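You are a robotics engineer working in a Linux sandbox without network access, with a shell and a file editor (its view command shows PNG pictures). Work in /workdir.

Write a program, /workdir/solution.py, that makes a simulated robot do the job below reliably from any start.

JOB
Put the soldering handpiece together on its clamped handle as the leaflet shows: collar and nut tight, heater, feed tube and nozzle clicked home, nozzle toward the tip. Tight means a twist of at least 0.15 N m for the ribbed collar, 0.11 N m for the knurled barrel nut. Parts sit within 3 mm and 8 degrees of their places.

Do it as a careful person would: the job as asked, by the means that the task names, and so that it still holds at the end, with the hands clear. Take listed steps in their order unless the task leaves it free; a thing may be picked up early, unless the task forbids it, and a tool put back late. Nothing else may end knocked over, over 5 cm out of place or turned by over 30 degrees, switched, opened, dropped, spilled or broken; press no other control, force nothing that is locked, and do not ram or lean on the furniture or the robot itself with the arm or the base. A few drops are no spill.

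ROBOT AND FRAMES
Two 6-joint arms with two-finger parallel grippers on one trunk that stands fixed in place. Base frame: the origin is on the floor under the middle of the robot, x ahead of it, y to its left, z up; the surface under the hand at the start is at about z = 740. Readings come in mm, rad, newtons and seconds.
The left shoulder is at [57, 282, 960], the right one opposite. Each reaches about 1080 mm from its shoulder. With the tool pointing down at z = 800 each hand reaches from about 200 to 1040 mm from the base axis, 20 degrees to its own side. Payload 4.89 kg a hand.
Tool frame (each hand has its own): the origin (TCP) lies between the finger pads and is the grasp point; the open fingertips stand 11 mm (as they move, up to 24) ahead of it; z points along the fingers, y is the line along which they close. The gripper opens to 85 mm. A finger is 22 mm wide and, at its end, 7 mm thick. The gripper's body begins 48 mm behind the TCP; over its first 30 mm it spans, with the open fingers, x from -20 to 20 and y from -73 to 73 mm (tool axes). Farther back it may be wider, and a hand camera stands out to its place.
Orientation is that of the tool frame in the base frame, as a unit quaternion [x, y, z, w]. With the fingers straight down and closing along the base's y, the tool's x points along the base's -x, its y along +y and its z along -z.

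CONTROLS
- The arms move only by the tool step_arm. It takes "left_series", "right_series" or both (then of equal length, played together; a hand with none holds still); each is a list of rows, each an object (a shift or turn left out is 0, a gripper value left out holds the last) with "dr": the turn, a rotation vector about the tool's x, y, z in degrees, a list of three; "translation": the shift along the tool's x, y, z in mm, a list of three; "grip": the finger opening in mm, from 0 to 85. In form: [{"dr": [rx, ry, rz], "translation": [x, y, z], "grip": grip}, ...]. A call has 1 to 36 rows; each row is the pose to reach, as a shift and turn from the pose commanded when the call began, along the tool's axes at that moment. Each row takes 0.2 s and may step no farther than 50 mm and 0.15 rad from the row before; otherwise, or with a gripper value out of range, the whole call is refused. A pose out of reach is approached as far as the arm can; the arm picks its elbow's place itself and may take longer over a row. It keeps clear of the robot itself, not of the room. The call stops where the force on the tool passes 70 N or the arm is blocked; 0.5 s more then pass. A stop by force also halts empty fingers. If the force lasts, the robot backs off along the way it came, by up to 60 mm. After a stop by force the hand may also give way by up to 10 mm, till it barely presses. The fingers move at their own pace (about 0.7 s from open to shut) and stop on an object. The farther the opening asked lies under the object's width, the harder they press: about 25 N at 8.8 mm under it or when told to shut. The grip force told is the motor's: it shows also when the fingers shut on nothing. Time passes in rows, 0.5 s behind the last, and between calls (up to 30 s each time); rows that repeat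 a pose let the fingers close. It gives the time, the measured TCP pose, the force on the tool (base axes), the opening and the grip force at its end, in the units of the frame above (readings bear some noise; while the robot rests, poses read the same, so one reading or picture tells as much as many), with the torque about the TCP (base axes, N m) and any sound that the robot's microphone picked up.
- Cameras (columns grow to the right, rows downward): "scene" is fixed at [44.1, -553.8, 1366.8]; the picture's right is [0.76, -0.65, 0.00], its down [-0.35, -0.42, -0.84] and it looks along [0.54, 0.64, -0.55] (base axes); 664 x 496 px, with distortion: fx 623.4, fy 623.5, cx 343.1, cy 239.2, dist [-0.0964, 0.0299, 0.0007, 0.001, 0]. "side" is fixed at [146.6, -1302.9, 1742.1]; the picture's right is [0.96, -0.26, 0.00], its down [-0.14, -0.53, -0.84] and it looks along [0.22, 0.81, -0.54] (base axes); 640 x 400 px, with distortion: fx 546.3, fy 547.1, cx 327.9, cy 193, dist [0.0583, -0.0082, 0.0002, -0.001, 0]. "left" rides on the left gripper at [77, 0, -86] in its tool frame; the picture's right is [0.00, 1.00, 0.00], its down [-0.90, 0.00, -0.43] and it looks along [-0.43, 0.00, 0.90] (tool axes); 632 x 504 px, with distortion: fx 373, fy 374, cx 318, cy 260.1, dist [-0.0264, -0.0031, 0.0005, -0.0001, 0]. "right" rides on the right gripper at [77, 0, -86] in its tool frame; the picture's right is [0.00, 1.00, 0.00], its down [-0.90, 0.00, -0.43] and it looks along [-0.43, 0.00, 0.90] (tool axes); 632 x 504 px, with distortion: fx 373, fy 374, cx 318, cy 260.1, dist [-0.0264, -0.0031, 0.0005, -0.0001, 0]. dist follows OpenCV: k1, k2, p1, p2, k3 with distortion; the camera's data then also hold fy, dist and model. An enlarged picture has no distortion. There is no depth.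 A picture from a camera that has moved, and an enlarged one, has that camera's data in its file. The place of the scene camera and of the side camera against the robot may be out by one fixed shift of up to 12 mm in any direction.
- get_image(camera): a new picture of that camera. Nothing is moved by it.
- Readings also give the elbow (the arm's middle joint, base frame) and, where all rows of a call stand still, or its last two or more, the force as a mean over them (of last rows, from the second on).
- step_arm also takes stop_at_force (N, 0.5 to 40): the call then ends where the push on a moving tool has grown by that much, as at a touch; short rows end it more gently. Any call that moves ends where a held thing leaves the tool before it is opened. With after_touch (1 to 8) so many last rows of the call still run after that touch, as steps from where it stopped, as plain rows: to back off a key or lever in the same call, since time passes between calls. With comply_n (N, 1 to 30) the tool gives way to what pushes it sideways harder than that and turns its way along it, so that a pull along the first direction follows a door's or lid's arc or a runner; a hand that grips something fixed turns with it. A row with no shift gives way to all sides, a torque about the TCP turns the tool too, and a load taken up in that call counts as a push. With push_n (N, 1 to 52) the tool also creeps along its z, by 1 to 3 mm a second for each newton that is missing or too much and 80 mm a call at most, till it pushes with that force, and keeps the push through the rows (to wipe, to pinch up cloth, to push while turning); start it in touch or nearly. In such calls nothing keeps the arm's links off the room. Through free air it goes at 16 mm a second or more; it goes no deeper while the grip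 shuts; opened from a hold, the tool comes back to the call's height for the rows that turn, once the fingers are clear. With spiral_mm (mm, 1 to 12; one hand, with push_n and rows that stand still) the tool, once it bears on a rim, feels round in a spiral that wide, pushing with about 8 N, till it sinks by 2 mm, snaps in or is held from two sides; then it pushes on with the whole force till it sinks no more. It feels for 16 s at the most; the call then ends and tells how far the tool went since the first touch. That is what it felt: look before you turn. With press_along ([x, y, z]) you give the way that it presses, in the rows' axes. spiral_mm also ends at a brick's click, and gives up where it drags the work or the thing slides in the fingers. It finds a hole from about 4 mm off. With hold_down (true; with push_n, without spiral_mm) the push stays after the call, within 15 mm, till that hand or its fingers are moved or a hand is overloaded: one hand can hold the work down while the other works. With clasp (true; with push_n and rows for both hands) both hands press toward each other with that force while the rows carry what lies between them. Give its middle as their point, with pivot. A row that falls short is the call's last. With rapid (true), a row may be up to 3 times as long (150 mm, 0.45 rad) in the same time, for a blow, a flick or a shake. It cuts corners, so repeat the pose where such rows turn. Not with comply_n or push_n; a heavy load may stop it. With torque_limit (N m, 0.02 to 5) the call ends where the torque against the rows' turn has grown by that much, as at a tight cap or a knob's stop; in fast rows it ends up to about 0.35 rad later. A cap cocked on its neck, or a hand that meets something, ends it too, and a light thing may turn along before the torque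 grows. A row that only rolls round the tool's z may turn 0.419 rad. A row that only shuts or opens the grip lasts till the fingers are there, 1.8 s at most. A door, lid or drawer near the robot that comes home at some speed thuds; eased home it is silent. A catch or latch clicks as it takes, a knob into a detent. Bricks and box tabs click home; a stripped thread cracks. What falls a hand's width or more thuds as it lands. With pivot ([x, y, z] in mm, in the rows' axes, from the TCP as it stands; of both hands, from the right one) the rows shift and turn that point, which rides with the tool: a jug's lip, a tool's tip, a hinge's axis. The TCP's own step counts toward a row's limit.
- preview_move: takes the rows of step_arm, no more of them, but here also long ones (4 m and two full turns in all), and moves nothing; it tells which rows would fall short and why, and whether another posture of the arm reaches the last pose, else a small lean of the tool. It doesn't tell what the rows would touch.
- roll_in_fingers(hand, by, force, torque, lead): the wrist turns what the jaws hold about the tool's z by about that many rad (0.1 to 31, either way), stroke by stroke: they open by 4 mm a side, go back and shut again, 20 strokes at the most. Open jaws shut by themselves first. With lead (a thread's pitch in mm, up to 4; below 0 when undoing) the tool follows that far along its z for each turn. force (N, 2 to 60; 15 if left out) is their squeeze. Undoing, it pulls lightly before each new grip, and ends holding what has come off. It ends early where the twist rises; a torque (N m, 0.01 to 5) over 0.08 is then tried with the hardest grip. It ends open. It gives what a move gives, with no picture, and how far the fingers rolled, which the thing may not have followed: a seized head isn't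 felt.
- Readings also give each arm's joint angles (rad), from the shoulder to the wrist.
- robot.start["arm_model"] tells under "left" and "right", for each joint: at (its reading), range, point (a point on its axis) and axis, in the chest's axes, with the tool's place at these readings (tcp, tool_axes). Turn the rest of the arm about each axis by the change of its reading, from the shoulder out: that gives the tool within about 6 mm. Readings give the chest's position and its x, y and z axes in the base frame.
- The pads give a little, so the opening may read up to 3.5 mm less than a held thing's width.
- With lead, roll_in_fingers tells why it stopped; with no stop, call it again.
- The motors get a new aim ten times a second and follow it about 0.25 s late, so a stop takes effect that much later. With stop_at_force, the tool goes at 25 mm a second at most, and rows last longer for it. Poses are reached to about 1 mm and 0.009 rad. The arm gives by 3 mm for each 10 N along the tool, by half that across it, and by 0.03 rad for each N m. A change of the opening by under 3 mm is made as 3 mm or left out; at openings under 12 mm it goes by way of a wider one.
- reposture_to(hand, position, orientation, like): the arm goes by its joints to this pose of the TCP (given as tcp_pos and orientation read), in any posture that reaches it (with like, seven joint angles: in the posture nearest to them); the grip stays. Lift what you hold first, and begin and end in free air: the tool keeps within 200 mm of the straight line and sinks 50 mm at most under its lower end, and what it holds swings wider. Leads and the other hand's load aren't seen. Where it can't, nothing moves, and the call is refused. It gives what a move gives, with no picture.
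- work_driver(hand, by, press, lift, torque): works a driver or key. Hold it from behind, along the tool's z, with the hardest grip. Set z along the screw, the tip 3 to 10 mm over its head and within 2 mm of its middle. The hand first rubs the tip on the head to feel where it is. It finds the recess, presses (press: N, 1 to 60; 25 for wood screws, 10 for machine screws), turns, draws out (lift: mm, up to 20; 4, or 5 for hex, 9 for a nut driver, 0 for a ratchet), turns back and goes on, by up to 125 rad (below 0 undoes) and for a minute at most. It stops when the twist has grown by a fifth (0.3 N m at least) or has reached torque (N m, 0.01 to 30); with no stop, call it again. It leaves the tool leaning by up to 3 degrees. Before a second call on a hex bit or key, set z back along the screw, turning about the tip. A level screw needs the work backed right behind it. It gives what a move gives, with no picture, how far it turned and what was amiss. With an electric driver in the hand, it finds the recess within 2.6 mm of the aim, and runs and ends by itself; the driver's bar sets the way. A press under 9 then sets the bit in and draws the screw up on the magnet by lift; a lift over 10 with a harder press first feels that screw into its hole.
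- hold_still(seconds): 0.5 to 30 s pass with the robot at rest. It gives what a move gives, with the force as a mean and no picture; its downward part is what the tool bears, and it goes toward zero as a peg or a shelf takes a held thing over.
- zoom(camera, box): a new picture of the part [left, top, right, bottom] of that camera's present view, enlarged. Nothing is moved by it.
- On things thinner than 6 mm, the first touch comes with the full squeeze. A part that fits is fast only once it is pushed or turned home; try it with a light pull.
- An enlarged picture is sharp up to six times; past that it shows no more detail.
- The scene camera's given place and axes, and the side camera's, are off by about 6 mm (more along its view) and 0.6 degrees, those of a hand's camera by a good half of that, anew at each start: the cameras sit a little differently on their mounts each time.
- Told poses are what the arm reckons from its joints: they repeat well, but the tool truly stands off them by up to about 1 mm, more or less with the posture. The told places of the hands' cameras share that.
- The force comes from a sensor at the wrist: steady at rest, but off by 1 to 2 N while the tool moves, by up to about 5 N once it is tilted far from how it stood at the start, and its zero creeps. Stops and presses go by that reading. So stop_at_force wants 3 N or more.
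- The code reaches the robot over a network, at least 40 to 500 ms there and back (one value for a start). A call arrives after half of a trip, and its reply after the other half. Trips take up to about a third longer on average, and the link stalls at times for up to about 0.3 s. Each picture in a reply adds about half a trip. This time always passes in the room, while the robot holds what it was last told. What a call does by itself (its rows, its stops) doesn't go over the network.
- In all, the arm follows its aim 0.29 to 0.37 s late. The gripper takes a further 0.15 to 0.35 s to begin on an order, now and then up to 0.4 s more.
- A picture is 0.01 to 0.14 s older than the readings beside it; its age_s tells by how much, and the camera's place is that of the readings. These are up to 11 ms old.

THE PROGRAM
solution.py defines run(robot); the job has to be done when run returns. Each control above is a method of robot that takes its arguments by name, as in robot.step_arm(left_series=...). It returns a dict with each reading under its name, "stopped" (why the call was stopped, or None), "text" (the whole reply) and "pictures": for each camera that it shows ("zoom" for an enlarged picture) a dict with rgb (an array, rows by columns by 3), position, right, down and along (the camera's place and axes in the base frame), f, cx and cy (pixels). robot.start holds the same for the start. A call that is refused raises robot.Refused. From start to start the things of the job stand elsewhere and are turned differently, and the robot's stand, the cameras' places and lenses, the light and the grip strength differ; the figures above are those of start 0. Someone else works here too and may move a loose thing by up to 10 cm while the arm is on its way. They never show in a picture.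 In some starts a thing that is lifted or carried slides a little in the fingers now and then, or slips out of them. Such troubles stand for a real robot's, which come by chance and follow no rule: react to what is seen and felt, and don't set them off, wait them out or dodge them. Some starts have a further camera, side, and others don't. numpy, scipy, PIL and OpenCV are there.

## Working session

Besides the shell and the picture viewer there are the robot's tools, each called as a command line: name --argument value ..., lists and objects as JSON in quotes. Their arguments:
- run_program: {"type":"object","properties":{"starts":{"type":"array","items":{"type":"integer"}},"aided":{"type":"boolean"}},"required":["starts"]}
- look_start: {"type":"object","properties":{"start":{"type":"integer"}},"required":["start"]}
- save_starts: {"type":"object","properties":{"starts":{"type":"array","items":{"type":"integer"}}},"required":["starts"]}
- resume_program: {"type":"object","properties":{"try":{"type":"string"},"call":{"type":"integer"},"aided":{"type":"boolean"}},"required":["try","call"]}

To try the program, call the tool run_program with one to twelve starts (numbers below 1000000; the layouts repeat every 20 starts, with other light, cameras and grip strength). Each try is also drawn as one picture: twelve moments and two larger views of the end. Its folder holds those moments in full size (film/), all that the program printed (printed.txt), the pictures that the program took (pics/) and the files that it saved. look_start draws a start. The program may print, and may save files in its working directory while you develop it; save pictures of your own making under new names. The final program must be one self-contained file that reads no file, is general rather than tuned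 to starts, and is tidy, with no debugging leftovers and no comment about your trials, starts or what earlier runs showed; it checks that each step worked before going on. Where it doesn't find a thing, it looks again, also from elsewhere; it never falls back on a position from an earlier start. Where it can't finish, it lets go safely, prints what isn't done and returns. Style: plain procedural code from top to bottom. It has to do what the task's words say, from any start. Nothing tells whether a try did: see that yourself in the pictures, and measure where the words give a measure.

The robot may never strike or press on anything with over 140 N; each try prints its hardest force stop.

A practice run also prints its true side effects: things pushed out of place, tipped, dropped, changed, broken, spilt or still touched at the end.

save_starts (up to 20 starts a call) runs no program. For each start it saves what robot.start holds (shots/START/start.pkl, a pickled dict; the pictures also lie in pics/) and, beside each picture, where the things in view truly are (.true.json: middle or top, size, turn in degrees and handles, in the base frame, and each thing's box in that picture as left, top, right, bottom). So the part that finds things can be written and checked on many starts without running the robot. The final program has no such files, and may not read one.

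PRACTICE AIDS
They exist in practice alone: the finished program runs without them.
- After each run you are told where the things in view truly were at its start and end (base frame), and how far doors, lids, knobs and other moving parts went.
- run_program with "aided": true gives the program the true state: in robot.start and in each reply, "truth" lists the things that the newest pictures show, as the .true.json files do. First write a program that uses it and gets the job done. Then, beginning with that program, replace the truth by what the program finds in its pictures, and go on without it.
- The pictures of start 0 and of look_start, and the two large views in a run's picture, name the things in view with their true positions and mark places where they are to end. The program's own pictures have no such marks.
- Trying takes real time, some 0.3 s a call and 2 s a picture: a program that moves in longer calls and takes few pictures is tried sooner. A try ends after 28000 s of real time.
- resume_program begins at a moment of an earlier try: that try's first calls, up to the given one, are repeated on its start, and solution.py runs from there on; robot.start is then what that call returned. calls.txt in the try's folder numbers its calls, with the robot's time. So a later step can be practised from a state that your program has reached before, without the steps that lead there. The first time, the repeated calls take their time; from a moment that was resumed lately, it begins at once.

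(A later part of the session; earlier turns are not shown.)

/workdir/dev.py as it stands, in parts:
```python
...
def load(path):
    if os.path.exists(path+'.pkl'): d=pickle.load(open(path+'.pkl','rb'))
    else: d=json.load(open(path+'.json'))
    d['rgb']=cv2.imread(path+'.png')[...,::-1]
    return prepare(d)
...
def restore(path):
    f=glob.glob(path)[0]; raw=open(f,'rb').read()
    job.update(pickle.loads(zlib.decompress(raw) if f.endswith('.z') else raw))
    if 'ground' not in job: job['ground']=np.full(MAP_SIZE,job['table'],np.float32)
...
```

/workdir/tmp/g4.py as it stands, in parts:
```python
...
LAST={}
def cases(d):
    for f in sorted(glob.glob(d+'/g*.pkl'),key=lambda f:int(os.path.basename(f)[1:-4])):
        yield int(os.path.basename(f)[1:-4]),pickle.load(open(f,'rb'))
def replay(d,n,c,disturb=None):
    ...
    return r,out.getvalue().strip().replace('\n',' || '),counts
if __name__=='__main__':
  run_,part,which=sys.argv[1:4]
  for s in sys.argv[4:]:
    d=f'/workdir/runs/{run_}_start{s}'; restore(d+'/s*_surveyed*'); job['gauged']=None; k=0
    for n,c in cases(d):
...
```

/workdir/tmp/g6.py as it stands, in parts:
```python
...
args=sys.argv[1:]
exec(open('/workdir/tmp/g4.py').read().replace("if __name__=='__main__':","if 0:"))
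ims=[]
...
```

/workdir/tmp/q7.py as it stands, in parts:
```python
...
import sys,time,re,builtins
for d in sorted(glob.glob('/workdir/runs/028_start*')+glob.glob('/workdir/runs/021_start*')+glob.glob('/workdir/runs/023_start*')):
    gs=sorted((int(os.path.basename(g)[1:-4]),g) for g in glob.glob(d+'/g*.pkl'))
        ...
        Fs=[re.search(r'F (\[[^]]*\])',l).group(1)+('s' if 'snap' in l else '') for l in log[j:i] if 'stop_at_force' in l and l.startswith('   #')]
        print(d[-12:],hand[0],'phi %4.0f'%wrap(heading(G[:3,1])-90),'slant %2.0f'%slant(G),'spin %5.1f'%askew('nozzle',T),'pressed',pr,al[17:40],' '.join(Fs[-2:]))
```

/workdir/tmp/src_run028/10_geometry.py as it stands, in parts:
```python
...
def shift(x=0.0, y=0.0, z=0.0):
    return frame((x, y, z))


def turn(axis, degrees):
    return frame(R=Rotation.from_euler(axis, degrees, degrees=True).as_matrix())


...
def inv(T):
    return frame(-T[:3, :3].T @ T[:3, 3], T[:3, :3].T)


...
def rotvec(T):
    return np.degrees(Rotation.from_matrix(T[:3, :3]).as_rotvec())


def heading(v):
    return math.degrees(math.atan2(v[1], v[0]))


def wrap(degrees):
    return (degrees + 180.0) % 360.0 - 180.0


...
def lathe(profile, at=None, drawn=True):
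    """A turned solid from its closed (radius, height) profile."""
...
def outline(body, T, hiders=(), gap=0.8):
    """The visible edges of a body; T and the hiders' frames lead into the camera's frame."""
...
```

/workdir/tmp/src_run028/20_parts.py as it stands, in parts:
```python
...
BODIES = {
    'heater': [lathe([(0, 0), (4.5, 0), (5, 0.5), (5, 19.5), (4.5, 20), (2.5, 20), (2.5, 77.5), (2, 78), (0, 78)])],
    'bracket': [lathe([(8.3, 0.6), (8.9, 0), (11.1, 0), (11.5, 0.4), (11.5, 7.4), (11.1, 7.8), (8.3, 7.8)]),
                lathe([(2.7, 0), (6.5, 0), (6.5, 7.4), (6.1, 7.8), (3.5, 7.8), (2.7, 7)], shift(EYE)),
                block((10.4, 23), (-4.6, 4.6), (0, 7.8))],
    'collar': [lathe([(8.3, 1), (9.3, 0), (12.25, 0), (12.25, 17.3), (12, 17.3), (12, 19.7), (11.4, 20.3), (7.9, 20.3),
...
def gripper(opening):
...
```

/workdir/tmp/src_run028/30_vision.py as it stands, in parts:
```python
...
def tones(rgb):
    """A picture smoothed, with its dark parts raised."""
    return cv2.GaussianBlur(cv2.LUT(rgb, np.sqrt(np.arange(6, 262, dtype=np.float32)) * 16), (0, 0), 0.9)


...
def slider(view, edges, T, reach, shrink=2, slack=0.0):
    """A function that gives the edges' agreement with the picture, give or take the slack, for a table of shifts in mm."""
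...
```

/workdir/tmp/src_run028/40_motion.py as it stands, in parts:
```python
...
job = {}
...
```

View /workdir/tmp/m.png

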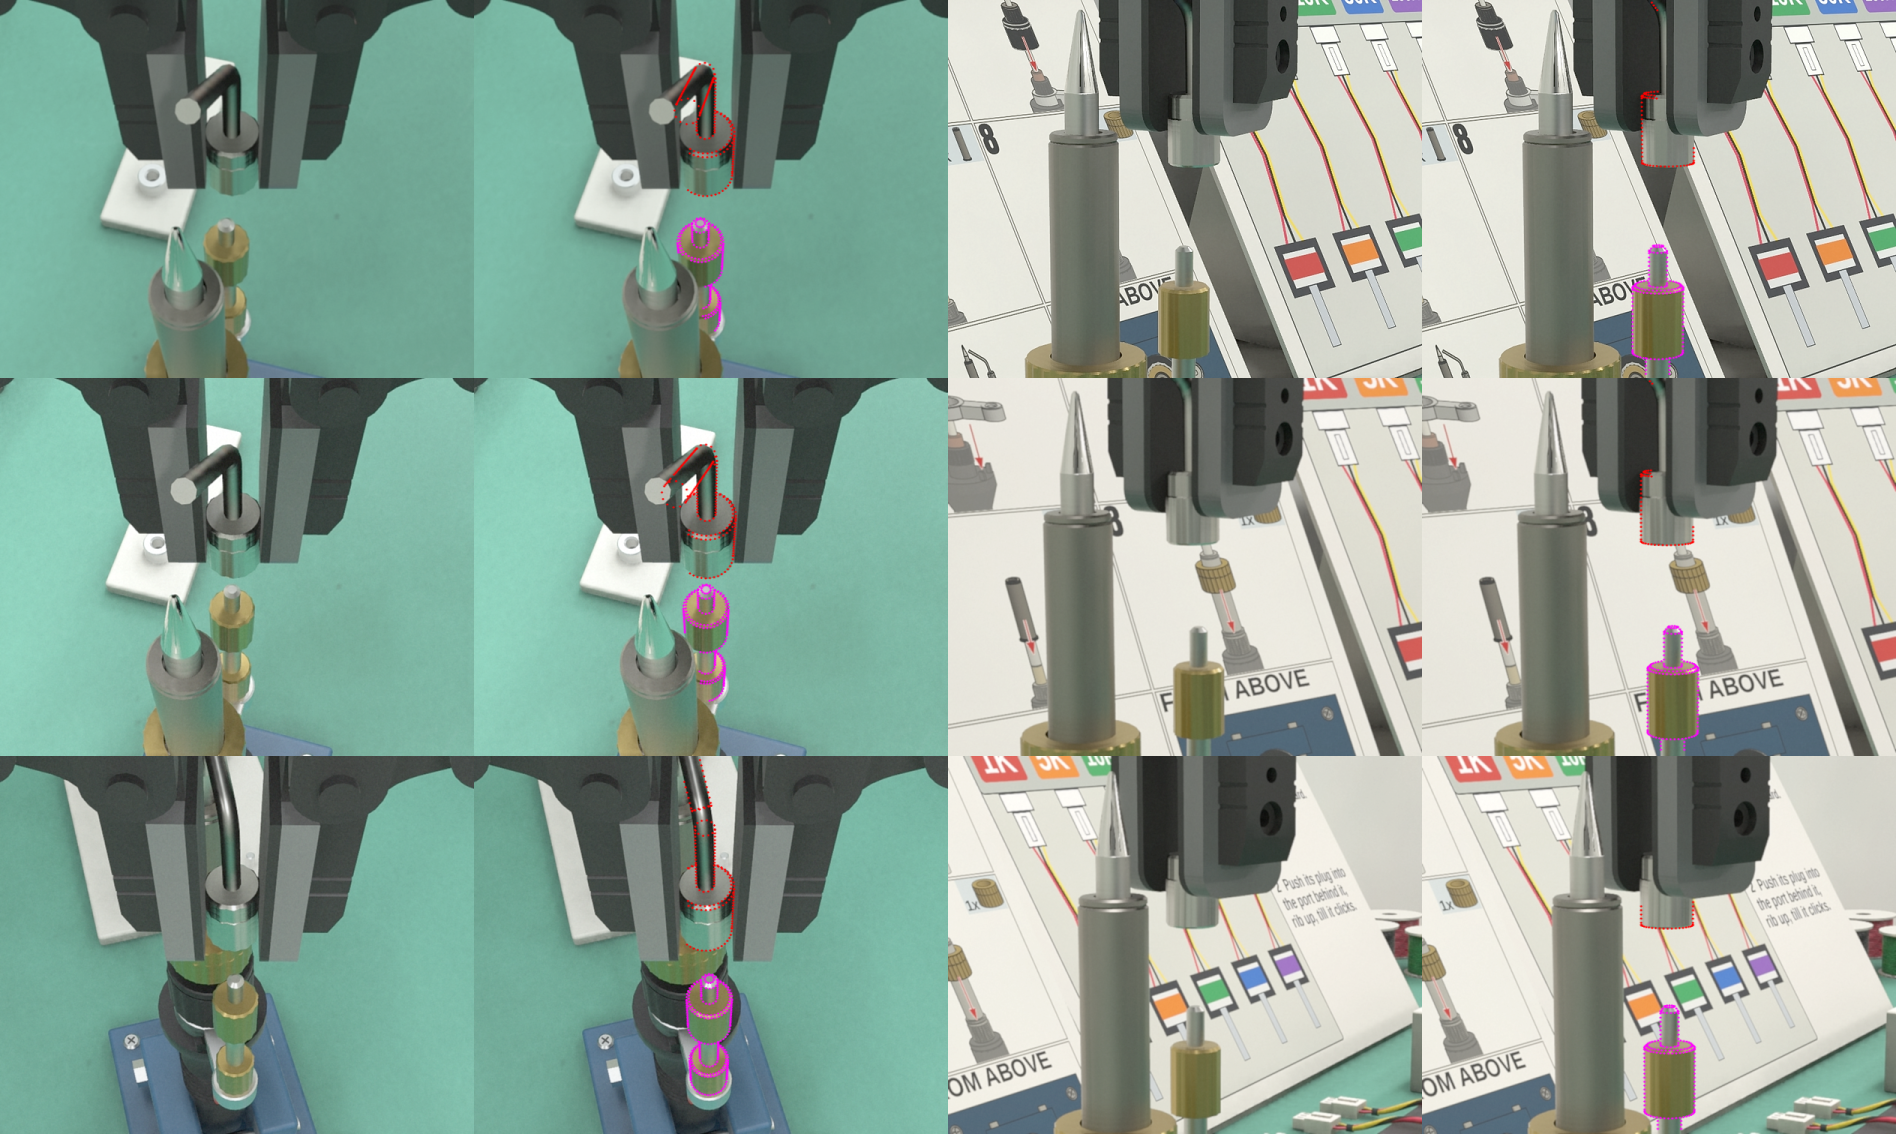

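```bash
cd /workdir; cat src/60_finding.py; sed -n 1,273p src/50_planning.py
```

```text
# ---------------------------------------------------------------- finding things

def facing(hand, point):
    return heading(point - job['arm'][hand]['base'])


def viewpoint(hand, point, azimuth, elevation, distance, off_centre=0.0):
    """The tool's pose from which its camera sees a point from that way and distance."""
    T = stance((0, 0, 0), azimuth, 64.6 - elevation - off_centre)
    sight = apply(turn('z', azimuth) @ turn('y', elevation), (distance, 0, 0))
    return frame(point - sight - camera(hand, T)[:3, 3]) @ T


def in_view(view, without=()):
    """The fingers and the known things, as what may hide something in a view."""
    into = inv(view['eye'])
    return [(view['fingers'], into @ view['tool'])] + [
        (BODIES[name], into @ T) for name, T in job['things'].items()
        if name not in without and in_picture(view, pixels(view, apply(into @ T, skin(name)[::200])), -30).any()]


def colours(rgb):
    """Per pixel how green it is against red and against blue, and how bright, all as logarithms."""
    level = np.log(rgb.astype(np.float32) + 4)
    return np.dstack([level[..., 1] - level[..., 0], 1.5 * (level[..., 1] - level[..., 2]), level.mean(2)])


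def lay_flat(view):
    """The view laid on the map at the table's height, which cells it shows, and the mat's colour in it."""
    into = inv(view['eye'])
    free = np.ones(view['rgb'].shape[:2], np.uint8)
    for solid in view['fingers']:
        corners = pixels(view, apply(into @ view['tool'], list(itertools.product(*solid['span'].T))))
        cv2.fillConvexPoly(free, cv2.convexHull(corners.astype(np.int32)), 0)
    x, y = (np.float32(np.outer(np.arange(MAP_SIZE[k]), into[:3, k])) for k in (0, 1))
    q = x[:, None] + y + np.float32(apply(into, (*MAP_CORNER, job['table'])))
    uv = pixels({key: np.float32(view[key]) for key in ('f', 'centre')}, q)
    seen = in_picture(view, uv, view['f'] / 90) & (sample(cv2.erode(free, disc(view['f'] / 90)), uv) > 0) & (q[..., 2] > 0)
    soft = cv2.GaussianBlur(view['rgb'], (0, 0), 0.8)
    near = colours(soft[:len(soft) // 2:8, ::8]).reshape(-1, 3)
    return sample(soft, uv), seen, np.median(near[near[:, 0] >= np.median(near[:, 0])], axis=0)


def disc(radius):
    return cv2.getStructuringElement(cv2.MORPH_ELLIPSE, (2 * int(radius) + 1,) * 2)


def grown(mask, radius):
    """A mask grown by the radius, or shrunk where that is below 0."""
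    if radius < 0:
        return ~grown(~mask, -radius)
    return cv2.distanceTransform(np.uint8(~mask), cv2.DIST_L2, 5) <= radius


def patches(mask, least):
    """The connected patches of a mask that have at least that many cells."""
    count, labels, stats, _ = cv2.connectedComponentsWithStats(np.uint8(mask))
    return [labels == k for k in range(1, count) if stats[k, cv2.CC_STAT_AREA] >= least]


def lookouts(centre, ahead, aside, inward, pitch):
    """Puts both hands high over the bench, ahead of a place and to either side of it, turned inward by so much."""
    for hand, side in zip(HANDS, (1, -1)):
        p = (centre[0] + ahead, centre[1] + side * aside, job['table'] + 340)
        travel(hand, stance(p, -side * inward, pitch), grip=85)


def find_handle():
    """Seeks the blue clamp with the handle on it; gives the handle's frame roughly."""
    for centre in ((450, 30), (560, 0), (360, 0)):
        lookouts(centre, 0, 190, 0, 10)
        views, found = [look(hand) for hand in HANDS], []
        for view in views:
            flat, seen, mat = lay_flat(view)
            tint = colours(flat) - mat
            blue = seen & (tint[..., 1] < -0.5) & (tint[..., 0] > -0.3)
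            for patch in patches(grown(blue, 3), 3000):
                x, y = np.argwhere(patch).mean(0) + MAP_CORNER
                spots = np.array([(x + dx, y + dy, job['table']) for dx in range(-28, 29, 2) for dy in range(-28, 29, 2)])
                for yaw in range(-90, 90, 5):
                    scores = sweep(view, 'handle', turn('z', yaw), spots, 1)
                    found.append((scores.max(), frame(spots[scores.argmax()]) @ turn('z', yaw), view))
        score, H, view = max(found, key=lambda f: f[0], default=(0, None, None))
        if score > 0.35:
            sight = (view, HANDLE + CLAMP, lambda x: inv(view['eye']) @ resting(H, x), ())
            H = resting(H, fit([sight], np.zeros(3), (3, 3, 3), reaches=(3, 2)))
            print('handle', score, H[:3, 3], heading(H[:3, 0]))  #D
            return H
    raise Trouble('the clamped handle is not to be seen')


def calibrate(hand):
    """Looks at the handle from several sides to learn where it stands and how the camera truly sits."""
    H = job['things']['handle']
    neck, ahead = apply(H, (0, 0, NECK_TOP - 10)), facing(hand, H[:3, 3])
    steepest = next((p for p in range(-25, 15, 5) if links(hand, stance(neck + (0, 0, 50), ahead, p))), 15)
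    poses = [stance(neck + (0, 0, 50), ahead + yaw, pitch) for yaw, pitch in ((-85, 0), (0, steepest), (85, 0), (0, 0))]
    travel(hand, poses[0], grip=85)
    shots = []
    for T in poses + [viewpoint(hand, neck, ahead, 25, 190)]:
        move(hand, T)
        shots.append((look(hand, neck, 65), HANDLE, shift(z=120), [(0, 0, 125)]))
        if T is poses[1]:
            shots.append((look(hand, H[:3, 3], 160), CLAMP, shift(z=10), [(0, -45, 10), (0, 45, 10)]))
    marks, lugs = [], np.zeros(2)
    for view, body, centre, points in shots:
        at = inv(view['eye']) @ H @ centre
        sight = (view, body, lambda x: frame(x[:3]) @ at @ nudge([0, 0, 0, *x[3:]]) @ inv(centre),
                 in_view(view, ['handle'] if body is HANDLE else []))
        x = likeliest([sight], [(0, 0, depth, 0, 0, 0) for depth in range(-15, 16, 3)], 18)
        x, (score,) = locate([sight], x, (3, 3, 3, 0.3, 0.3, 0.3 if body is HANDLE else 3), 18)
        show_sights('cal', [sight], x); print('cal', round(score, 2), x)  #D
        T = sight[2](x)
        marks += [(view['told'], p, apply(T, p)) for p in points if score > 0.45]
        if body is HANDLE:
            lugs += [agreement(view, HANDLE[2:], T @ turn('z', yaw), [(HANDLE[:1], T)]) for yaw in (0, 180)]
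    if len(marks) < 6:
        raise Trouble('the handle is not seen clearly')

    def placed(x):
        return H @ nudge([*x[6:9], 0, 0, x[9]])

    def misses(x):
        seen = [(apply(inv(told @ nudge(x[:6])) @ placed(x), p), q) for told, p, q in marks]
        return np.concatenate([x / (3, 3, 5, 0.4, 0.4, 0.4, 10, 10, 3, 3)]
                              + [[*(p[:2] - q[:2] * p[2] / q[2]) / 0.3, (p[2] - q[2]) / 2] for p, q in seen])

    x = least_squares(misses, np.zeros(10), loss='soft_l1', f_scale=2).x
    print('calibrated', hand, x, placed(x)[:3, 3], heading(placed(x)[:3, 0]), np.abs(misses(x)[10:]).max(), lugs)  #D
    job['trim'][hand] = nudge(x[:6])
    return placed(x) @ turn('z', 180 * lugs.argmax())


def look_round(point, size):
    """Enlarged views of a point from three sides, taken by the hand that gets round it best."""
    maps, tours = relief(), {hand: [] for hand in HANDS}
    for hand in HANDS:
        park(hand)
    for hand, azimuth in itertools.product(HANDS, range(-110, 111, 10)):
        poses = [viewpoint(hand, point, facing(hand, point) + azimuth, 55, distance) for distance in (330, 425)]
        tours[hand] += [T for T in poses if posture(maps, hand, T, [job['aim'][other(hand)]]) is not None
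                        and (clearance(maps, T, 71) or [1])[0] == 0][:1]
    hand, views = max(HANDS, key=lambda h: len(tours[h])), []
    for k in (0, len(tours[hand]) // 2, -1) if tours[hand] else ():
        travel(hand, tours[hand][k], grip=85, within=40)
        views.append(look(hand, point, size))
    park(hand)
    return views


# ---------------------------------------------------------------- room to move, and grasps

MAP_CORNER, MAP_SIZE = np.array([200, -600]), np.array([900, 1200])
# Room kept round the gripper, extra opening of the fingers, and what it costs to make do with that.
CLEARANCES = ((10, 14, 0.0), (5, 11, 0.4), (3, 8, 1.2), (2, 5, 3.0))
LINK_ROOM = 62


def cells(points):
    return tuple(np.clip(np.round(points[..., k] - MAP_CORNER[k]).astype(int), 0, MAP_SIZE[k] - 1) for k in (0, 1))


@functools.cache
def skin(name):
    return surface(HANDLE + CLAMP if name == 'handle' else BODIES[name], 0.8)


def middle(name):
    return np.array([0, 0, skin(name)[:, 2].max() / 2])


def relief(without=None):
    """Height maps of the bench, one cell to a mm, with everything grown sideways by each margin."""
    top = job['ground'].copy()
    points = np.vstack([apply(T, skin(name)) for name, T in job['things'].items() if name != without] + job['bumps'])
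    np.maximum.at(top, cells(points), points[:, 2])
    return {m: cv2.dilate(top, np.ones((2 * m + 1,) * 2, np.uint8)) for m in [c[0] for c in CLEARANCES] + [LINK_ROOM]}


def clear(maps, frames, width, room=CLEARANCES[-1], every=23):
    """For each frame whether the gripper can be let straight down to it, going by so few of its points."""
    points = gripper_skin(finger_gap(width, room))[::every] @ frames[:, :3, :3].transpose(0, 2, 1) + frames[:, None, :3, 3]
    return np.all(points[..., 2] > maps[room[0]][cells(points)] + 1.2, axis=1)


def finger_gap(width, room):
    return int(np.clip(round(width + room[1]), 13, 85))


def clearance(maps, T, width):
    """The cost and the finger opening for letting the gripper straight down to T, or None."""
    for room in CLEARANCES if clear(maps, T[None], width, every=7) else ():
        if clear(maps, T[None], width, room, 7) and clear(maps, T[None], width, room, 1):
            return room[2], finger_gap(width, room)
    return None


def links(hand, T):
    """Balls (x, y, z, radius) along the hand and arm with the tool at T, and what that posture costs; or None."""
    arm, z = job['arm'][hand], T[:3, 2]
    ahead = math.radians(arm_heading(hand, T))
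    out, across = np.array([math.cos(ahead), math.sin(ahead), 0]), np.array([-math.sin(ahead), math.cos(ahead), 0])
    if abs(z @ across) > 0.9:
        return None
    pivot = ((0, 0, z @ out) - z[2] * out) / math.hypot(z @ out, z[2])
    wrist = apply(T, (0, 0, -arm['hand']))
    knuckle = wrist - arm['wrist'] * pivot
    end = knuckle - arm['offset'] * across
    span = np.linalg.norm(end - arm['base'])
    roll = abs(math.degrees(math.atan2(pivot @ T[:3, 1], -pivot @ T[:3, 0])))
    if roll > 160 or not 170 < span < arm['upper'] + arm['fore'] - 30 or (end - arm['base']) @ out < 60:
        return None
    rise = (math.asin((end - arm['base'])[2] / span)
            + math.acos((arm['upper'] ** 2 + span ** 2 - arm['fore'] ** 2) / (2 * arm['upper'] * span)))
    elbow = arm['base'] + arm['upper'] * (math.cos(rise) * out + (0, 0, math.sin(rise)))
    points = np.vstack([apply(T, [(0, 0, 0), (0, 0, -50), (0, 0, -105), (77, 0, -95), (0, 0, -180)]),
                        wrist, knuckle, np.linspace(knuckle, end, 3)[1:], np.linspace(end, elbow, 6)[1:]])
    radii = [35, 70, 70, 35, 50] + [58] * (len(points) - 5)
    return np.column_stack([points, radii]), (roll / 130) ** 2 + max(0, span - 600) / 150


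def posture(maps, hand, T, beside=()):
    """What it costs the arm to hold its tool at T, clear of the bench and of the other hand's poses; or None."""
    found = links(hand, T)
    if found is None:
        return None
    balls, cost = found
    arm = balls[4:]
    if np.any(arm[:, 2] - arm[:, 3] < maps[LINK_ROOM][cells(arm)] + 10) or arm[:, 1].max() > job['left_end'] - 95:
        return None
    if arm[:, 0].max() > job['things']['handle'][0, 3] + 260:
        return None
    for theirs, _ in filter(None, (links(other(hand), U) for U in beside)):
        if (np.linalg.norm(balls[:, None, :3] - theirs[:, :3], axis=2) - balls[:, 3:] - theirs[:, 3]).min() < 18:
            return None
    return cost if links(hand, at_height(T, max(T[2, 3], job['table'] + 330))) else None


def visit(maps, hand, T):
    """What it costs an arm to come down to T from above while the other one is parked; or None."""
    beside = [parked(other(hand))]
    cost = posture(maps, hand, T, beside)
    return None if cost is None or posture(maps, hand, at_height(T, job['table'] + 300), beside) is None else cost


@functools.cache
def grasps(stretch, width, pitch):
    """Ways to lay the pads on a hold with the tool pitched so against it: (cost, the tool's frame in the hold's)."""
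    (low, high), tip, found = stretch, fingertip(width), []
    axis = np.outer(np.arange(low, high, 0.25), (0, 0, 1))
    pitched = stance((0, 0, (low + high) / 2), 0, pitch)
    for aside, depth in itertools.product((0, -3, 3, -6, 6, -8, 8, -9.5, 9.5), [*np.arange(-1, 4, 0.5), *np.arange(4, 20, 1.5)]):
        G = pitched @ shift(-aside, 0, depth - tip)
        q = apply(inv(G), axis)
        held = q[(np.abs(q[:, 0]) < 9.5) & (q[:, 2] < tip) & (q[:, 2] > tip - 30)]
        if len(held) >= 16 and held[:, 2].min() < tip - 1.4:
            lowest, bite = apply(G, [(-11, 0, tip), (11, 0, tip)])[:, 2].min(), tip - held[:, 2].min()
            found.append(((max(0, min(12, high - low) - len(held) / 4) / 4) ** 2 + (held[:, 0].mean() / 10) ** 2 + max(0, 3 - bite)
                          + ((tip - held[:, 2].mean() - 8) / 12) ** 2 + max(0, min(6, low + 3) - lowest) / 5, G))
    return sorted(found, key=lambda grasp: grasp[0])


def pinches(name, G, width):
    """Whether the gripper, shut to that width, would touch the part anywhere but at its hold."""
    p, slack = apply(inv(G), skin(name)[::5]), np.array([1.5, -0.4, 1.5])
    return any(np.all((p > s['span'][0] - slack) & (p < s['span'][1] + slack), axis=1).any() for s in gripper(width))


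def slant(T):
    return 180 - lean(T)


def in_shadow(hand, goal, T):
    """Whether the handpiece stands between a part beside it and the camera of the tool at T."""
    axis, eye = ((U - goal)[:2, 3] for U in (job['things']['handle'], camera(hand, T)))
    return 10 < np.linalg.norm(axis) < 40 and abs(wrap(heading(eye) - heading(axis))) < 13


def approaches(name, at, hold):
    """The ways to come at a hold from above, the cheapest first.

    Each is (cost, the part's frame, the turned hold's frame in that, the tool's rough frame in it, the pitch)."""
    keyed, level, found = PARTS[name].get('keyed'), heading(at[2]) if abs(at[2, 2]) < 0.98 else 0.0, []
    if not keyed:
        at, level = at @ turn('z', level), 0.0
    for spin, pitch in itertools.product((0, 180) if hold['flat'] else np.arange(0, 360, 15) + level,
                                         [*range(-180, 180, 10), -25, -15, 15, 25]):
        start, turned = (at, hold['at'] @ turn('z', spin)) if keyed or hold['flat'] else (at @ turn('z', spin), hold['at'])
        rough = turned @ stance((0, 0, np.mean(hold['stretch'])), 0, pitch) @ shift(z=-18)
        if abs((start @ rough)[2, 1]) < (0.4 if hold['flat'] else 0.2) and slant(start @ rough) < 56 and grasps(hold['stretch'], hold['width'], pitch):
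            found.append(((slant(start @ rough) / 35) ** 2 + (pitch / 70) ** 2, start, turned, rough, pitch))
    return sorted(found, key=lambda way: way[0])


def plan(name, at, goals, maps, hold):
    """The best way to carry a part by a hold from at to one of the goals, or None."""
    width, ends, best = hold['width'], {}, None
    for (cost, start, turned, rough, pitch), hand in itertools.product(approaches(name, at, hold), HANDS):
        cost, taking = cost + job['failures'].count(hand), visit(maps, hand, start @ rough)
        if taking is None or best and cost + taking > best['cost']:
            continue
        key = (hand, rough.tobytes())
        if key not in ends:
            costs = [(visit(maps, hand, g @ rough), g) for g in goals if slant(g @ rough) < 76]
            ends[key] = sorted([(c + 1.5 * in_shadow(hand, g, g @ rough), g) for c, g in costs if c is not None],
                               key=lambda c: c[0])[:6]
        if not ends[key]:
            continue
        grips, frames = (np.array(column) for column in zip(*grasps(hold['stretch'], width, pitch)))
        frames = turned @ frames
        fits = clear(maps, start @ frames, width)
        fits[fits] = np.any([clear(maps, goal @ frames[fits], width) for _, goal in ends[key]], axis=0)
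        for total, G in zip(cost + taking + grips[fits], frames[fits]):
            if best and total + ends[key][0][0] > best['cost'] - 0.25:
                break
            there = clearance(maps, start @ G, width)
            for setting, goal in ends[key] if there and not pinches(name, G, width) else ():
                here = clearance(maps, goal @ G, width)
                if here:
                    way = dict(cost=total + setting + there[0] + here[0] / 8, hand=hand, hold=hold, start=start, grasp=G,
                               goal=goal, open_to_take=there[1], open_to_leave=here[1])
                    best = min(best or way, way, key=lambda w: w['cost'])
                    break
    return best


def seat(name):
    return job['things']['handle'] @ PARTS[name]['seat']


def over_seat(name, T):
    """How far a part at T stands over where it comes to rest before any screwing."""
    return T[2, 3] - seat(name)[2, 3] - PARTS[name].get('thread', 0)


def on_guide(name, T):
    return np.linalg.norm((T - seat(name))[:2, 3]) < 3 and over_seat(name, T) > -10


def plan_fitting(name, at, maps):
    """A way to take a part to its seat, or to a little over it where it slides home by itself; or None."""
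    spins = [0] if PARTS[name].get('keyed') else range(0, 360, 15)
    for lift in (0,) if PARTS[name].get('keyed') or PARTS[name].get('clicks') else (0, 8, 16):
        goal = shift(z=PARTS[name].get('thread', 0) + lift) @ seat(name)
        way = plan(name, at, [goal @ turn('z', spin) for spin in spins], maps, PARTS[name]['holds'][0])
        if way:
            return way
    return None


def lying(name, tilt, spin=0):
    """A part's frame when it rests with that tilt on a top at height 0, its middle over the origin."""
    T = turn('y', tilt) @ turn('z', spin) @ frame(-middle(name))
    return shift(z=-apply(T, skin(name))[:, 2].min()) @ T


def on_free_patch(name, T, maps):
    """A part's frame, turned as T, on a free patch of the mat in front of the handle."""
    room = cv2.distanceTransform((maps[2] < job['table'] + 1).astype(np.uint8), cv2.DIST_L2, 5)
    x, y = job['things']['handle'][:2, 3] - (150, 0) - MAP_CORNER
    away = np.hypot(np.arange(MAP_SIZE[0])[:, None] - x, np.arange(MAP_SIZE[1]) - y)
    spot = np.unravel_index((np.minimum(room, 75) - 0.12 * away).argmax(), MAP_SIZE) + MAP_CORNER
    T = frame(R=T[:3, :3]) @ frame(-middle(name))
    return shift(*spot, job['table'] - apply(T, skin(name))[:, 2].min()) @ T


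def in_the_open(name, T, maps):
    return [on_free_patch(name, turn('z', yaw) @ T, maps) for yaw in range(0, 360, 45)]


def plan_shifting(name, at, goals, maps):
    """A way to carry a part to one of the goals on the mat, or to a little over it, by the first hold that will do; or None."""
    if not PARTS[name].get('keyed'):
        goals = goals + [goal @ turn('z', 180) for goal in goals]
    ways = (plan(name, at, [shift(z=lift) @ goal for goal in goals], maps, hold)
            for lift in (0, 16, 32) for hold in PARTS[name]['holds'] if goals)
    return next(filter(None, ways), None)


def plan_staging(name, at, maps):
    """A way to put a part where it can be fitted from, or else where it is one new grip away from that; or None."""
    way, good = None, []
    if name == 'nozzle' and not on_guide(name, at):
        # It is gripped anew best on the feed tube, however it is turned there.
        goals = [seat(name) @ turn('z', spin) for spin in range(30, 360, 30)]
        way = plan(name, at, [goal for goal in goals if plan_fitting(name, goal, maps)], maps, PARTS[name]['holds'][0])
    if name == 'bracket' and at[2, 2] < -0.7:
        # Stood on its eye with a lean, it falls right side up.
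        good = in_the_open(name, turn('y', 65), maps)
        way = plan_shifting(name, at, good, maps)
    # The rests that are most like the way the part lies come first.
    rests = sorted((lying(name, *rest) for rest in PARTS[name]['rests']),
                   key=lambda T: -(T[2, :3] @ at[2, :3] if PARTS[name].get('keyed') else -abs(lean(T) - lean(at))))
    for T in rests:
        if way is None:
            onward = [(plan_fitting(name, goal, maps), goal) for goal in in_the_open(name, T, maps)]
            goals = [goal for _, goal in sorted([(then['cost'], goal) for then, goal in onward if then], key=lambda c: c[0])]
            way = plan_shifting(name, at, goals[:3], maps) or plan_shifting(name, at, goals[3:], maps)
            good += goals
    return way or plan_shifting(name, at, [T for T in in_the_open(name, rests[0], maps) if plan_shifting(name, T, good, maps)], maps)


def plan_pushing(name, at, maps):
    """A hand and the two poses between which its shut fingers push a part toward more room; or None."""
    points, whole = apply(at, skin(name)[::5]), relief()
    crowding = cv2.GaussianBlur(np.minimum(maps[2] - job['table'], 60), (0, 0), 20)
    lanes = [frame((*points.mean(0)[:2], points[:, 2].min())) @ turn('z', bearing) for bearing in range(0, 360, 15)]
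    for lane in sorted(lanes, key=lambda lane: crowding[cells(apply(lane, (50, 0, 0)))]):
        blocked = [np.mean(points[:, 2] + 1 < maps[2][cells(points + far * lane[:3, 0])]) for far in range(0, 51, 10)]
        if max(blocked) > blocked[0] + 0.05:
            continue
        rear = apply(inv(lane), points)[:, 0].min() - 25
        for pitch, aside, yaw in itertools.product((0, 20, -20, 40), (0, 4, -4, 8, -8), range(0, 360, 30)):
            T = stance((0, aside, 0), yaw, pitch) @ shift(z=-fingertip(0))
            T = shift(z=2 - apply(T, gripper_skin(13))[:, 2].min()) @ T
            poses = np.array([lane @ shift(x) @ T for x in np.linspace(rear, 30, 8)])
            if clear(whole, poses[:1], 0, every=1) and clear(maps, poses, 0, every=1).all():
                for hand in HANDS:
                    if all(visit(maps, hand, T) is not None for T in poses[::7]):
                        return hand, poses[0], poses[-1]
    return None
```

```bash
cd /workdir; cat > tmp/g7.py <<'E'
"spin found by the first nozzle gauges, for variants"
import sys
args=sys.argv[1:]
exec(open('/workdir/tmp/g4.py').read().replace("if __name__=='__main__':","if 0:"))
variant=args[0]
if 'A' in variant:
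    def shroud(opening):
        S=[dict(solid, span=solid['span'] + [[-0.8], [0.8]]) for solid in gripper(round(opening))[:7]]
        return [s for k,s in enumerate(S) if k not in (2,5)]
if 'B' in variant:
    BODIES['nozzle'][1]=lathe([(0, 2), (1.58, 2), (1.58, 27), (0, 27)], shift(z=29.5) @ turn('y', 52.3))
for d in sorted(glob.glob('/workdir/runs/028_start*')+glob.glob('/workdir/runs/023_start*')):
    if not glob.glob(d+'/s*_surveyed*'): continue
    restore(d+'/s*_surveyed*'); job['gauged']=None
    for n,c in cases(d):
        if c[3][0]=='nozzle' and c[2]:
            r,text,counts=replay(d,n,c)
            G=inv(c[3][2])
            print(d[-12:],n,'phi %4.0f'%wrap(heading(G[:3,1])-90),text[17:120],counts,flush=True)
E
(./py tmp/g7.py 0 > tmp/o0.txt 2>&1 &) ; ./py tmp/g7.py A > tmp/oA.txt 2>&1; sleep 3; paste -d'\n' tmp/o0.txt tmp/oA.txt | cut -c1-170
```

```text
/023_start89 773 phi -165  [0.58 0.81 0.71 0.72] slid [-1.04 -0.13  2.97] [ -0.12   0.01 -13.91] [-0.35  1.11  0.29] [ 0.8  -0.52 [125, 151, 74, 129]
/023_start89 773 phi -165  [0.58 0.81 0.71 0.72] slid [-1.04 -0.13  2.97] [ -0.12   0.01 -13.91] [-0.35  1.11  0.29] [ 0.8  -0.52 [125, 151, 74, 129]
/023_start89 808 phi -165  [0.68 0.86 0.56 0.75] slid [ 0.06 -0.61  0.5 ] [ 0.18  0.02 -7.83] [1.56 0.47 0.37] [-3.08  0.01  0.02 [100, 146, 32, 123]
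/023_start89 808 phi -165  [0.68 0.86 0.56 0.75] slid [ 0.06 -0.61  0.5 ] [ 0.18  0.02 -7.83] [1.56 0.47 0.37] [-3.08  0.01  0.02 [100, 146, 32, 123]
/023_start90 799 phi  100  [0.71 0.82 0.54 0.79] slid [ 1.15  1.92 -0.99] [-0.56  0.07  0.26] [0.96 0.15 0.25] [-1.5  -1.   -0.07 [160, 125, 92, 121]
/023_start90 799 phi  100  [0.71 0.82 0.54 0.79] slid [ 1.15  1.92 -0.99] [-0.56  0.07  0.26] [0.96 0.15 0.25] [-1.5  -1.   -0.07 [160, 125, 92, 121]
/023_start90 827 phi  135  [0.73 0.87 0.4  0.76] slid [ 0.07 -0.07  0.66] [ 0.12 -0.3   0.14] [ 0.35 -0.13  0.23] [ 1.06 -0.73  1 [132, 165, 24, 120]
/023_start90 827 phi  135  [0.73 0.87 0.4  0.76] slid [ 0.07 -0.07  0.66] [ 0.12 -0.3   0.14] [ 0.35 -0.13  0.23] [ 1.06 -0.73  1 [132, 165, 24, 120]
/023_start96 551 phi -165  [0.72 0.84 0.48 0.73] slid [-0.27  0.41 -0.2 ] [ 0.22 -0.05  1.48] [0.92 1.4  0.36] [-1.36 -1.61  0.28 [125, 150, 27, 126]
/023_start96 551 phi -165  [0.71 0.84 0.48 0.73] slid [-0.27  0.42 -0.2 ] [ 0.21 -0.05  1.51] [0.92 1.4  0.36] [-1.36 -1.61  0.28 [133, 150, 27, 126]
/023_start98 996 phi  -97  [0.69 0.79 0.51 0.75] slid [-0.07 -0.1   1.02] [-0.   -0.1   0.11] [0.46 0.23 0.23] [-0.45 -0.51  0.02 [127, 102, 115, 128]
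/023_start98 996 phi  -97  [0.69 0.79 0.51 0.75] slid [-0.07 -0.1   1.02] [-0.   -0.1   0.11] [0.46 0.23 0.23] [-0.45 -0.51  0.02 [127, 102, 115, 128]
/023_start98 1044 phi -150  [0.59 0.83 0.52 0.8 ] slid [-0.06 -1.02  1.91] [ 0.13  0.   -1.72] [ 0.86 -0.94  0.39] [-1.56 -0.12  1 [134, 158, 31, 126]
/023_start98 1044 phi -150  [0.59 0.83 0.52 0.8 ] slid [-0.06 -1.02  1.91] [ 0.13  0.   -1.72] [ 0.86 -0.94  0.39] [-1.56 -0.12  1 [134, 158, 31, 126]
028_start101 428 phi -165  [0.69 0.8  0.72 0.62] slid [-0.15  1.06  0.49] [-0.02 -0.14 -8.69] [0.71 2.   0.26] [-1.84 -0.99  0.96 [123, 131, 59, 128]
028_start101 428 phi -165  [0.67 0.8  0.7  0.62] slid [-0.15  1.05  0.45] [ 0.07 -0.18 -2.57] [0.71 2.01 0.29] [-1.8  -1.04  0.91 [145, 131, 62, 128]
028_start101 455 phi  -15  [0.67 0.81 0.7  0.61] slid [0.44 0.98 0.33] [ 0.18  0.12 -0.27] [0.87 1.17 0.73] [-1.34 -0.73  0.06] [120, 223, 38, 124]
028_start101 455 phi  -15  [0.67 0.81 0.7  0.61] slid [0.44 0.98 0.33] [ 0.18  0.12 -0.27] [0.87 1.17 0.73] [-1.34 -0.73  0.06] [120, 223, 38, 124]
028_start102 404 phi -165  [0.7  0.81 0.53 0.65] slid [-0.55  0.88  0.33] [0.18 0.03 1.48] [-0.81  0.47  0.51] [-0.55 -0.74 -0.34 [144, 163, 58, 127]
028_start102 404 phi -165  [0.72 0.81 0.52 0.65] slid [-0.56  0.87  0.32] [ 0.19 -0.01  1.4 ] [-0.81  0.47  0.5 ] [-0.59 -0.7  -0 [154, 163, 58, 127]
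028_start103 448 phi -128  [0.5  0.84 0.62 0.64] slid [-1.81 -0.58 -1.96] [ 4.52 -4.17 -2.83] [ 1.13 -0.16  0.33] [-1.34  0.08  0 [120, 152, 93, 126]
028_start103 448 phi -128  [0.5  0.84 0.62 0.64] slid [-1.81 -0.58 -1.96] [ 4.52 -4.17 -2.83] [ 1.13 -0.16  0.33] [-1.34  0.08  0 [120, 152, 93, 126]
028_start104 425 phi -165  [0.66 0.82 0.7  0.74] slid [ 0.35  0.94 -0.09] [ 0.14 -0.1  -4.41] [-0.15 -0.19  0.2 ] [-2.03 -1.59  0 [132, 148, 55, 124]
028_start104 425 phi -165  [0.67 0.82 0.7  0.74] slid [ 0.35  0.94 -0.08] [ 0.12 -0.07 -4.41] [-0.14 -0.2   0.19] [-2.04 -1.58  0 [133, 148, 55, 124]
028_start104 455 phi  -15  [0.57 0.81 0.66 0.75] slid [-0.07  0.88  0.96] [ 0.4  -0.01 -4.08] [0.34 0.1  0.36] [-2.23 -1.67  0.16 [124, 211, 32, 124]
028_start104 455 phi  -15  [0.57 0.81 0.66 0.75] slid [-0.07  0.88  0.96] [ 0.4  -0.01 -4.08] [0.34 0.1  0.36] [-2.23 -1.67  0.16 [124, 211, 32, 124]
028_start104 492 phi  -15  [0.56 0.83 0.68 0.73] slid [0.04 0.87 1.04] [ 0.36 -0.01 -4.17] [0.23 0.06 0.48] [-1.86 -1.53  0.27] [124, 208, 31, 126]
028_start104 492 phi  -15  [0.56 0.83 0.68 0.73] slid [0.04 0.87 1.04] [ 0.36 -0.01 -4.17] [0.23 0.06 0.48] [-1.86 -1.53  0.27] [124, 208, 31, 126]
028_start104 523 phi  -15  [0.62 0.82 0.66 0.73] slid [0.   0.85 0.57] [ 0.37 -0.06 -4.2 ] [ 0.52 -0.35  0.36] [-2.04 -1.05  0.06 [121, 210, 32, 125]
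028_start104 523 phi  -15  [0.62 0.82 0.66 0.73] slid [0.   0.85 0.57] [ 0.37 -0.06 -4.2 ] [ 0.52 -0.35  0.36] [-2.04 -1.05  0.06 [121, 210, 32, 125]
028_start104 550 phi  -15  [0.6  0.83 0.59 0.73] slid [0.52 0.92 0.55] [ 0.3  -0.09 10.12] [0.67 0.03 0.43] [-2.25 -1.52  0.17] [124, 209, 33, 124]
028_start104 550 phi  -15  [0.6  0.83 0.59 0.73] slid [0.52 0.92 0.55] [ 0.3  -0.09 10.12] [0.67 0.03 0.43] [-2.25 -1.52  0.17] [124, 209, 33, 124]
028_start104 577 phi  -15  [0.56 0.84 0.75 0.71] slid [-0.13  0.91  1.06] [ 0.38  1.94 -4.38] [ 0.53 -0.02  0.36] [-2.09 -1.33  0 [123, 207, 33, 126]
028_start104 577 phi  -15  [0.56 0.84 0.75 0.71] slid [-0.13  0.91  1.06] [ 0.38  1.94 -4.38] [ 0.53 -0.02  0.36] [-2.09 -1.33  0 [123, 207, 33, 126]
028_start105 388 phi -165  [0.72 0.81 0.51 0.67] slid [-0.46  0.55  0.45] [ 0.24 -0.1   1.68] [ 0.66 -0.25  0.33] [-1.41  0.94 -0 [128, 144, 92, 123]
028_start105 388 phi -165  [0.73 0.82 0.5  0.68] slid [-0.14  0.53  0.02] [ 0.24 -0.16  1.58] [ 0.61 -0.05  0.72] [-1.57  0.94 -0 [135, 144, 92, 123]
028_start106 367 phi -165  [0.71 0.75 0.56 0.64] slid [-0.91 -1.12 -0.2 ] [-0.25  0.39 -1.27] [-0.2  -1.35  0.44] [ 0.19  2.24 -0 [145, 163, 86, 129]
028_start106 367 phi -165  [0.71 0.75 0.56 0.64] slid [-0.91 -1.12 -0.2 ] [-0.25  0.39 -1.27] [-0.2  -1.35  0.44] [ 0.19  2.24 -0 [145, 163, 86, 129]
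028_start107 433 phi -165  [0.78 0.71 0.43 0.69] slid [-0.84 -0.52 -0.22] [-0.29  0.39 -1.27] [-1.04 -0.04  0.38] [-0.55  0.24  0 [133, 163, 80, 128]
028_start107 433 phi -165  [0.78 0.71 0.43 0.69] slid [-0.84 -0.52 -0.22] [-0.29  0.39 -1.27] [-1.04 -0.04  0.38] [-0.55  0.24  0 [133, 163, 80, 128]
028_start108 449 phi  165  [0.74 0.8  0.48 0.7 ] slid [-0.3  -0.48  0.39] [0.26 0.42 0.12] [ 0.02 -0.28  0.32] [-0.42 -0.84  0.23 [123, 150, 66, 124]
028_start108 449 phi  165  [0.72 0.8  0.48 0.7 ] slid [-0.3  -0.48  0.39] [0.26 0.42 0.13] [ 0.02 -0.28  0.32] [-0.44 -0.87  0.24 [130, 150, 67, 124]
028_start109 526 phi -165  [0.78 0.77 0.6  0.7 ] slid [-0.35 -0.75 -0.68] [-0.03  0.19  0.08] [ 0.09 -1.12  0.61] [-0.07  1.03 -1 [142, 166, 86, 131]
028_start109 526 phi -165  [0.78 0.77 0.6  0.7 ] slid [-0.35 -0.75 -0.68] [-0.03  0.19  0.08] [ 0.09 -1.12  0.61] [-0.07  1.03 -1 [142, 166, 86, 131]
028_start110 423 phi -165  [0.76 0.81 0.45 0.74] slid [ 0.18  0.05 -0.93] [-0.76  0.33 -0.17] [-0.19  1.31  0.71] [-1.07 -0.32 -0 [135, 141, 60, 127]
028_start110 423 phi -165  [0.76 0.81 0.46 0.74] slid [ 0.18  0.05 -0.93] [-0.77  0.33 -0.16] [-0.19  1.3   0.7 ] [-1.05 -0.33 -0 [136, 141, 60, 127]
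028_start111 380 phi -165  [0.59 0.84 0.49 0.74] slid [ 3.14 -1.    0.03] [  0.16  -0.03 -15.58] [0.82 0.97 0.05] [-1.24 -0.86  1 [142, 141, 55, 128]
028_start111 380 phi -165  [0.59 0.84 0.49 0.74] slid [ 3.14 -1.    0.03] [  0.16  -0.03 -15.58] [0.82 0.97 0.05] [-1.24 -0.86  1 [142, 141, 55, 128]
028_start111 434 phi -165  [0.76 0.82 0.44 0.77] slid [-0.58 -0.06  0.65] [ -0.03   0.09 -10.04] [ 0.84 -0.67  0.56] [-1.1   0.04 [102, 168, 27, 126]
028_start111 434 phi -165  [0.76 0.82 0.44 0.77] slid [-0.58 -0.06  0.65] [ -0.03   0.09 -10.04] [ 0.84 -0.67  0.56] [-1.1   0.04 [102, 168, 27, 126]
028_start112 384 phi -165  [0.64 0.8  0.62 0.74] slid [-0.28 -1.08 -0.06] [ -0.18   1.8  -10.08] [ 0.34 -0.44  0.41] [-0.47  2.37 [134, 142, 81, 126]
028_start112 384 phi -165  [0.64 0.8  0.62 0.74] slid [-0.28 -1.08 -0.06] [ -0.18   1.8  -10.08] [ 0.34 -0.44  0.41] [-0.47  2.37 [134, 142, 81, 126]
028_start112 424 phi -165  [0.78 0.85 0.55 0.7 ] slid [-0.95  0.64  0.91] [-0.34  0.33 -4.18] [0.73 0.73 0.1 ] [-0.61 -2.11  0.45 [108, 143, 31, 127]
028_start112 424 phi -165  [0.79 0.85 0.55 0.7 ] slid [-0.95  0.63  0.91] [-0.34  0.33 -4.17] [0.73 0.73 0.1 ] [-0.61 -2.12  0.45 [109, 143, 31, 127]
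```

```bash
cd /workdir; cat > tmp/g8.py <<'E'
"spout agreement against spin"
import sys
args=sys.argv[1:]
exec(open('/workdir/tmp/g4.py').read().replace("if __name__=='__main__':","if 0:"))
out=[]
for d in sorted(glob.glob('/workdir/runs/028_start*')+glob.glob('/workdir/runs/023_start*')+glob.glob('/workdir/runs/021_start*')):
    if not glob.glob(d+'/s*_surveyed*'): continue
    restore(d+'/s*_surveyed*'); job['gauged']=None
    for n,c in cases(d):
        if c[3][0]=='nozzle' and c[2]:
            r,text,counts=replay(d,n,c)
            if r is None: continue
            S,x=LAST['s'],LAST['x']
            G=inv(c[3][2]); slid=rotvec(inv(c[3][2])@job['held'][2])[2]
            out.append(dict(tag=d[-12:]+' %d'%n,phi=wrap(heading(G[:3,1])-90),slid=slid,s=[({k:v for k,v in v.items() if k in('rgb','f','centre','eye','tool','fingers')},p(x),h) for v,b,p,h in S[::2]]))
pickle.dump(out,open('tmp/nz.pkl','wb'))
E
./py tmp/g8.py; ls -la tmp/nz.pkl
cat > tmp/g9.py <<'E'
exec(open('/workdir/dev.py').read())
C=pickle.load(open('tmp/nz.pkl','rb'))
for c in C:
    v,T,h=c['s'][0]; v['tone']=tones(v['rgb'])
    spins=np.arange(-30,30.1,0.5); sc=[]
    for a in spins:
        U=T@turn('z',a); e=outline(BODIES['nozzle'][1:],U,(),0.4)
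        sc.append(slider(v,e,U,2,2,0.25)(np.zeros((1,1,3)))[0,0])
    sc=np.array(sc); k=sc.argmax(); far=np.abs(spins-spins[k])>3
    print(c['tag'],'phi %4.0f slid %5.1f best %5.1f -> %5.1f score %.2f second %.2f at0 %.2f'%(c['phi'],c['slid'],spins[k],c['slid']+spins[k],sc[k],sc[far].max(),sc[60]))
E
./py tmp/g9.py
```

```text
-rw-r--r-- 1 agent agent 71360698 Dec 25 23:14 tmp/nz.pkl
/021_start76 376 phi  165 slid   0.8 best   0.5 ->   1.3 score 0.65 second 0.52 at0 0.64
/021_start77 372 phi -165 slid   2.3 best  -1.5 ->   0.8 score 0.63 second 0.56 at0 0.52
/021_start78 499 phi -150 slid   0.8 best   0.0 ->   0.8 score 0.73 second 0.42 at0 0.73
/021_start80 377 phi -165 slid   0.3 best   0.0 ->   0.3 score 0.64 second 0.57 at0 0.64
/021_start81 356 phi -165 slid   1.4 best  -0.5 ->   0.9 score 0.71 second 0.59 at0 0.68
/021_start82 352 phi -165 slid   0.1 best  -0.5 ->  -0.4 score 0.67 second 0.53 at0 0.66
/021_start83 369 phi -165 slid  -0.5 best   0.5 ->   0.0 score 0.70 second 0.50 at0 0.68
/021_start84 612 phi -165 slid   3.0 best   7.0 ->  10.0 score 0.61 second 0.58 at0 0.52
/021_start86 606 phi -165 slid   0.2 best   0.0 ->   0.2 score 0.64 second 0.54 at0 0.64
/021_start87 407 phi -165 slid  -0.3 best   1.0 ->   0.7 score 0.67 second 0.53 at0 0.64
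/023_start89 773 phi -165 slid  13.9 best  -1.0 ->  12.9 score 0.56 second 0.42 at0 0.55
/023_start89 808 phi -165 slid   7.8 best   0.5 ->   8.3 score 0.61 second 0.53 at0 0.57
/023_start90 799 phi  100 slid  -0.6 best  -1.5 ->  -2.1 score 0.69 second 0.56 at0 0.69
/023_start90 827 phi  135 slid  -0.1 best   0.0 ->  -0.1 score 0.62 second 0.36 at0 0.62
/023_start96 551 phi -165 slid  -1.5 best   1.0 ->  -0.5 score 0.64 second 0.52 at0 0.62
/023_start98 996 phi  -97 slid  -0.1 best   1.0 ->   0.9 score 0.71 second 0.48 at0 0.70
/023_start98 1044 phi -150 slid   1.7 best  -1.5 ->   0.2 score 0.58 second 0.44 at0 0.55
028_start101 428 phi -165 slid   8.7 best   2.5 ->  11.2 score 0.57 second 0.56 at0 0.56
028_start101 455 phi  -15 slid   0.2 best   4.5 ->   4.7 score 0.29 second 0.27 at0 0.27
028_start102 404 phi -165 slid  -1.5 best   0.5 ->  -1.0 score 0.70 second 0.45 at0 0.69
028_start103 448 phi -128 slid   5.3 best  -1.5 ->   3.8 score 0.76 second 0.70 at0 0.75
028_start104 425 phi -165 slid   4.4 best  -5.5 ->  -1.1 score 0.63 second 0.51 at0 0.38
028_start104 455 phi  -15 slid   4.1 best  26.0 ->  30.1 score 0.28 second 0.26 at0 0.26
028_start104 492 phi  -15 slid   4.2 best  -2.5 ->   1.7 score 0.31 second 0.28 at0 0.29
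028_start104 523 phi  -15 slid   4.2 best   0.5 ->   4.7 score 0.31 second 0.27 at0 0.31
028_start104 550 phi  -15 slid -10.1 best  -4.5 -> -14.6 score 0.32 second 0.32 at0 0.30
028_start104 577 phi  -15 slid   4.4 best   1.5 ->   5.9 score 0.32 second 0.30 at0 0.32
028_start105 388 phi -165 slid  -1.7 best   1.0 ->  -0.7 score 0.68 second 0.49 at0 0.68
028_start106 367 phi -165 slid   1.3 best   0.5 ->   1.8 score 0.69 second 0.50 at0 0.67
028_start107 433 phi -165 slid   1.3 best   0.0 ->   1.3 score 0.76 second 0.48 at0 0.76
028_start108 449 phi  165 slid  -0.1 best  -0.5 ->  -0.6 score 0.65 second 0.53 at0 0.62
028_start109 526 phi -165 slid  -0.1 best   1.0 ->   0.9 score 0.72 second 0.51 at0 0.68
028_start110 423 phi -165 slid   0.2 best  -0.5 ->  -0.3 score 0.74 second 0.42 at0 0.73
028_start111 380 phi -165 slid  15.6 best  -1.0 ->  14.6 score 0.81 second 0.57 at0 0.78
028_start111 434 phi -165 slid  10.0 best   0.5 ->  10.5 score 0.65 second 0.59 at0 0.64
028_start112 384 phi -165 slid  10.1 best  -0.5 ->   9.6 score 0.65 second 0.44 at0 0.60
028_start112 424 phi -165 slid   4.2 best   0.0 ->   4.2 score 0.68 second 0.58 at0 0.68
```

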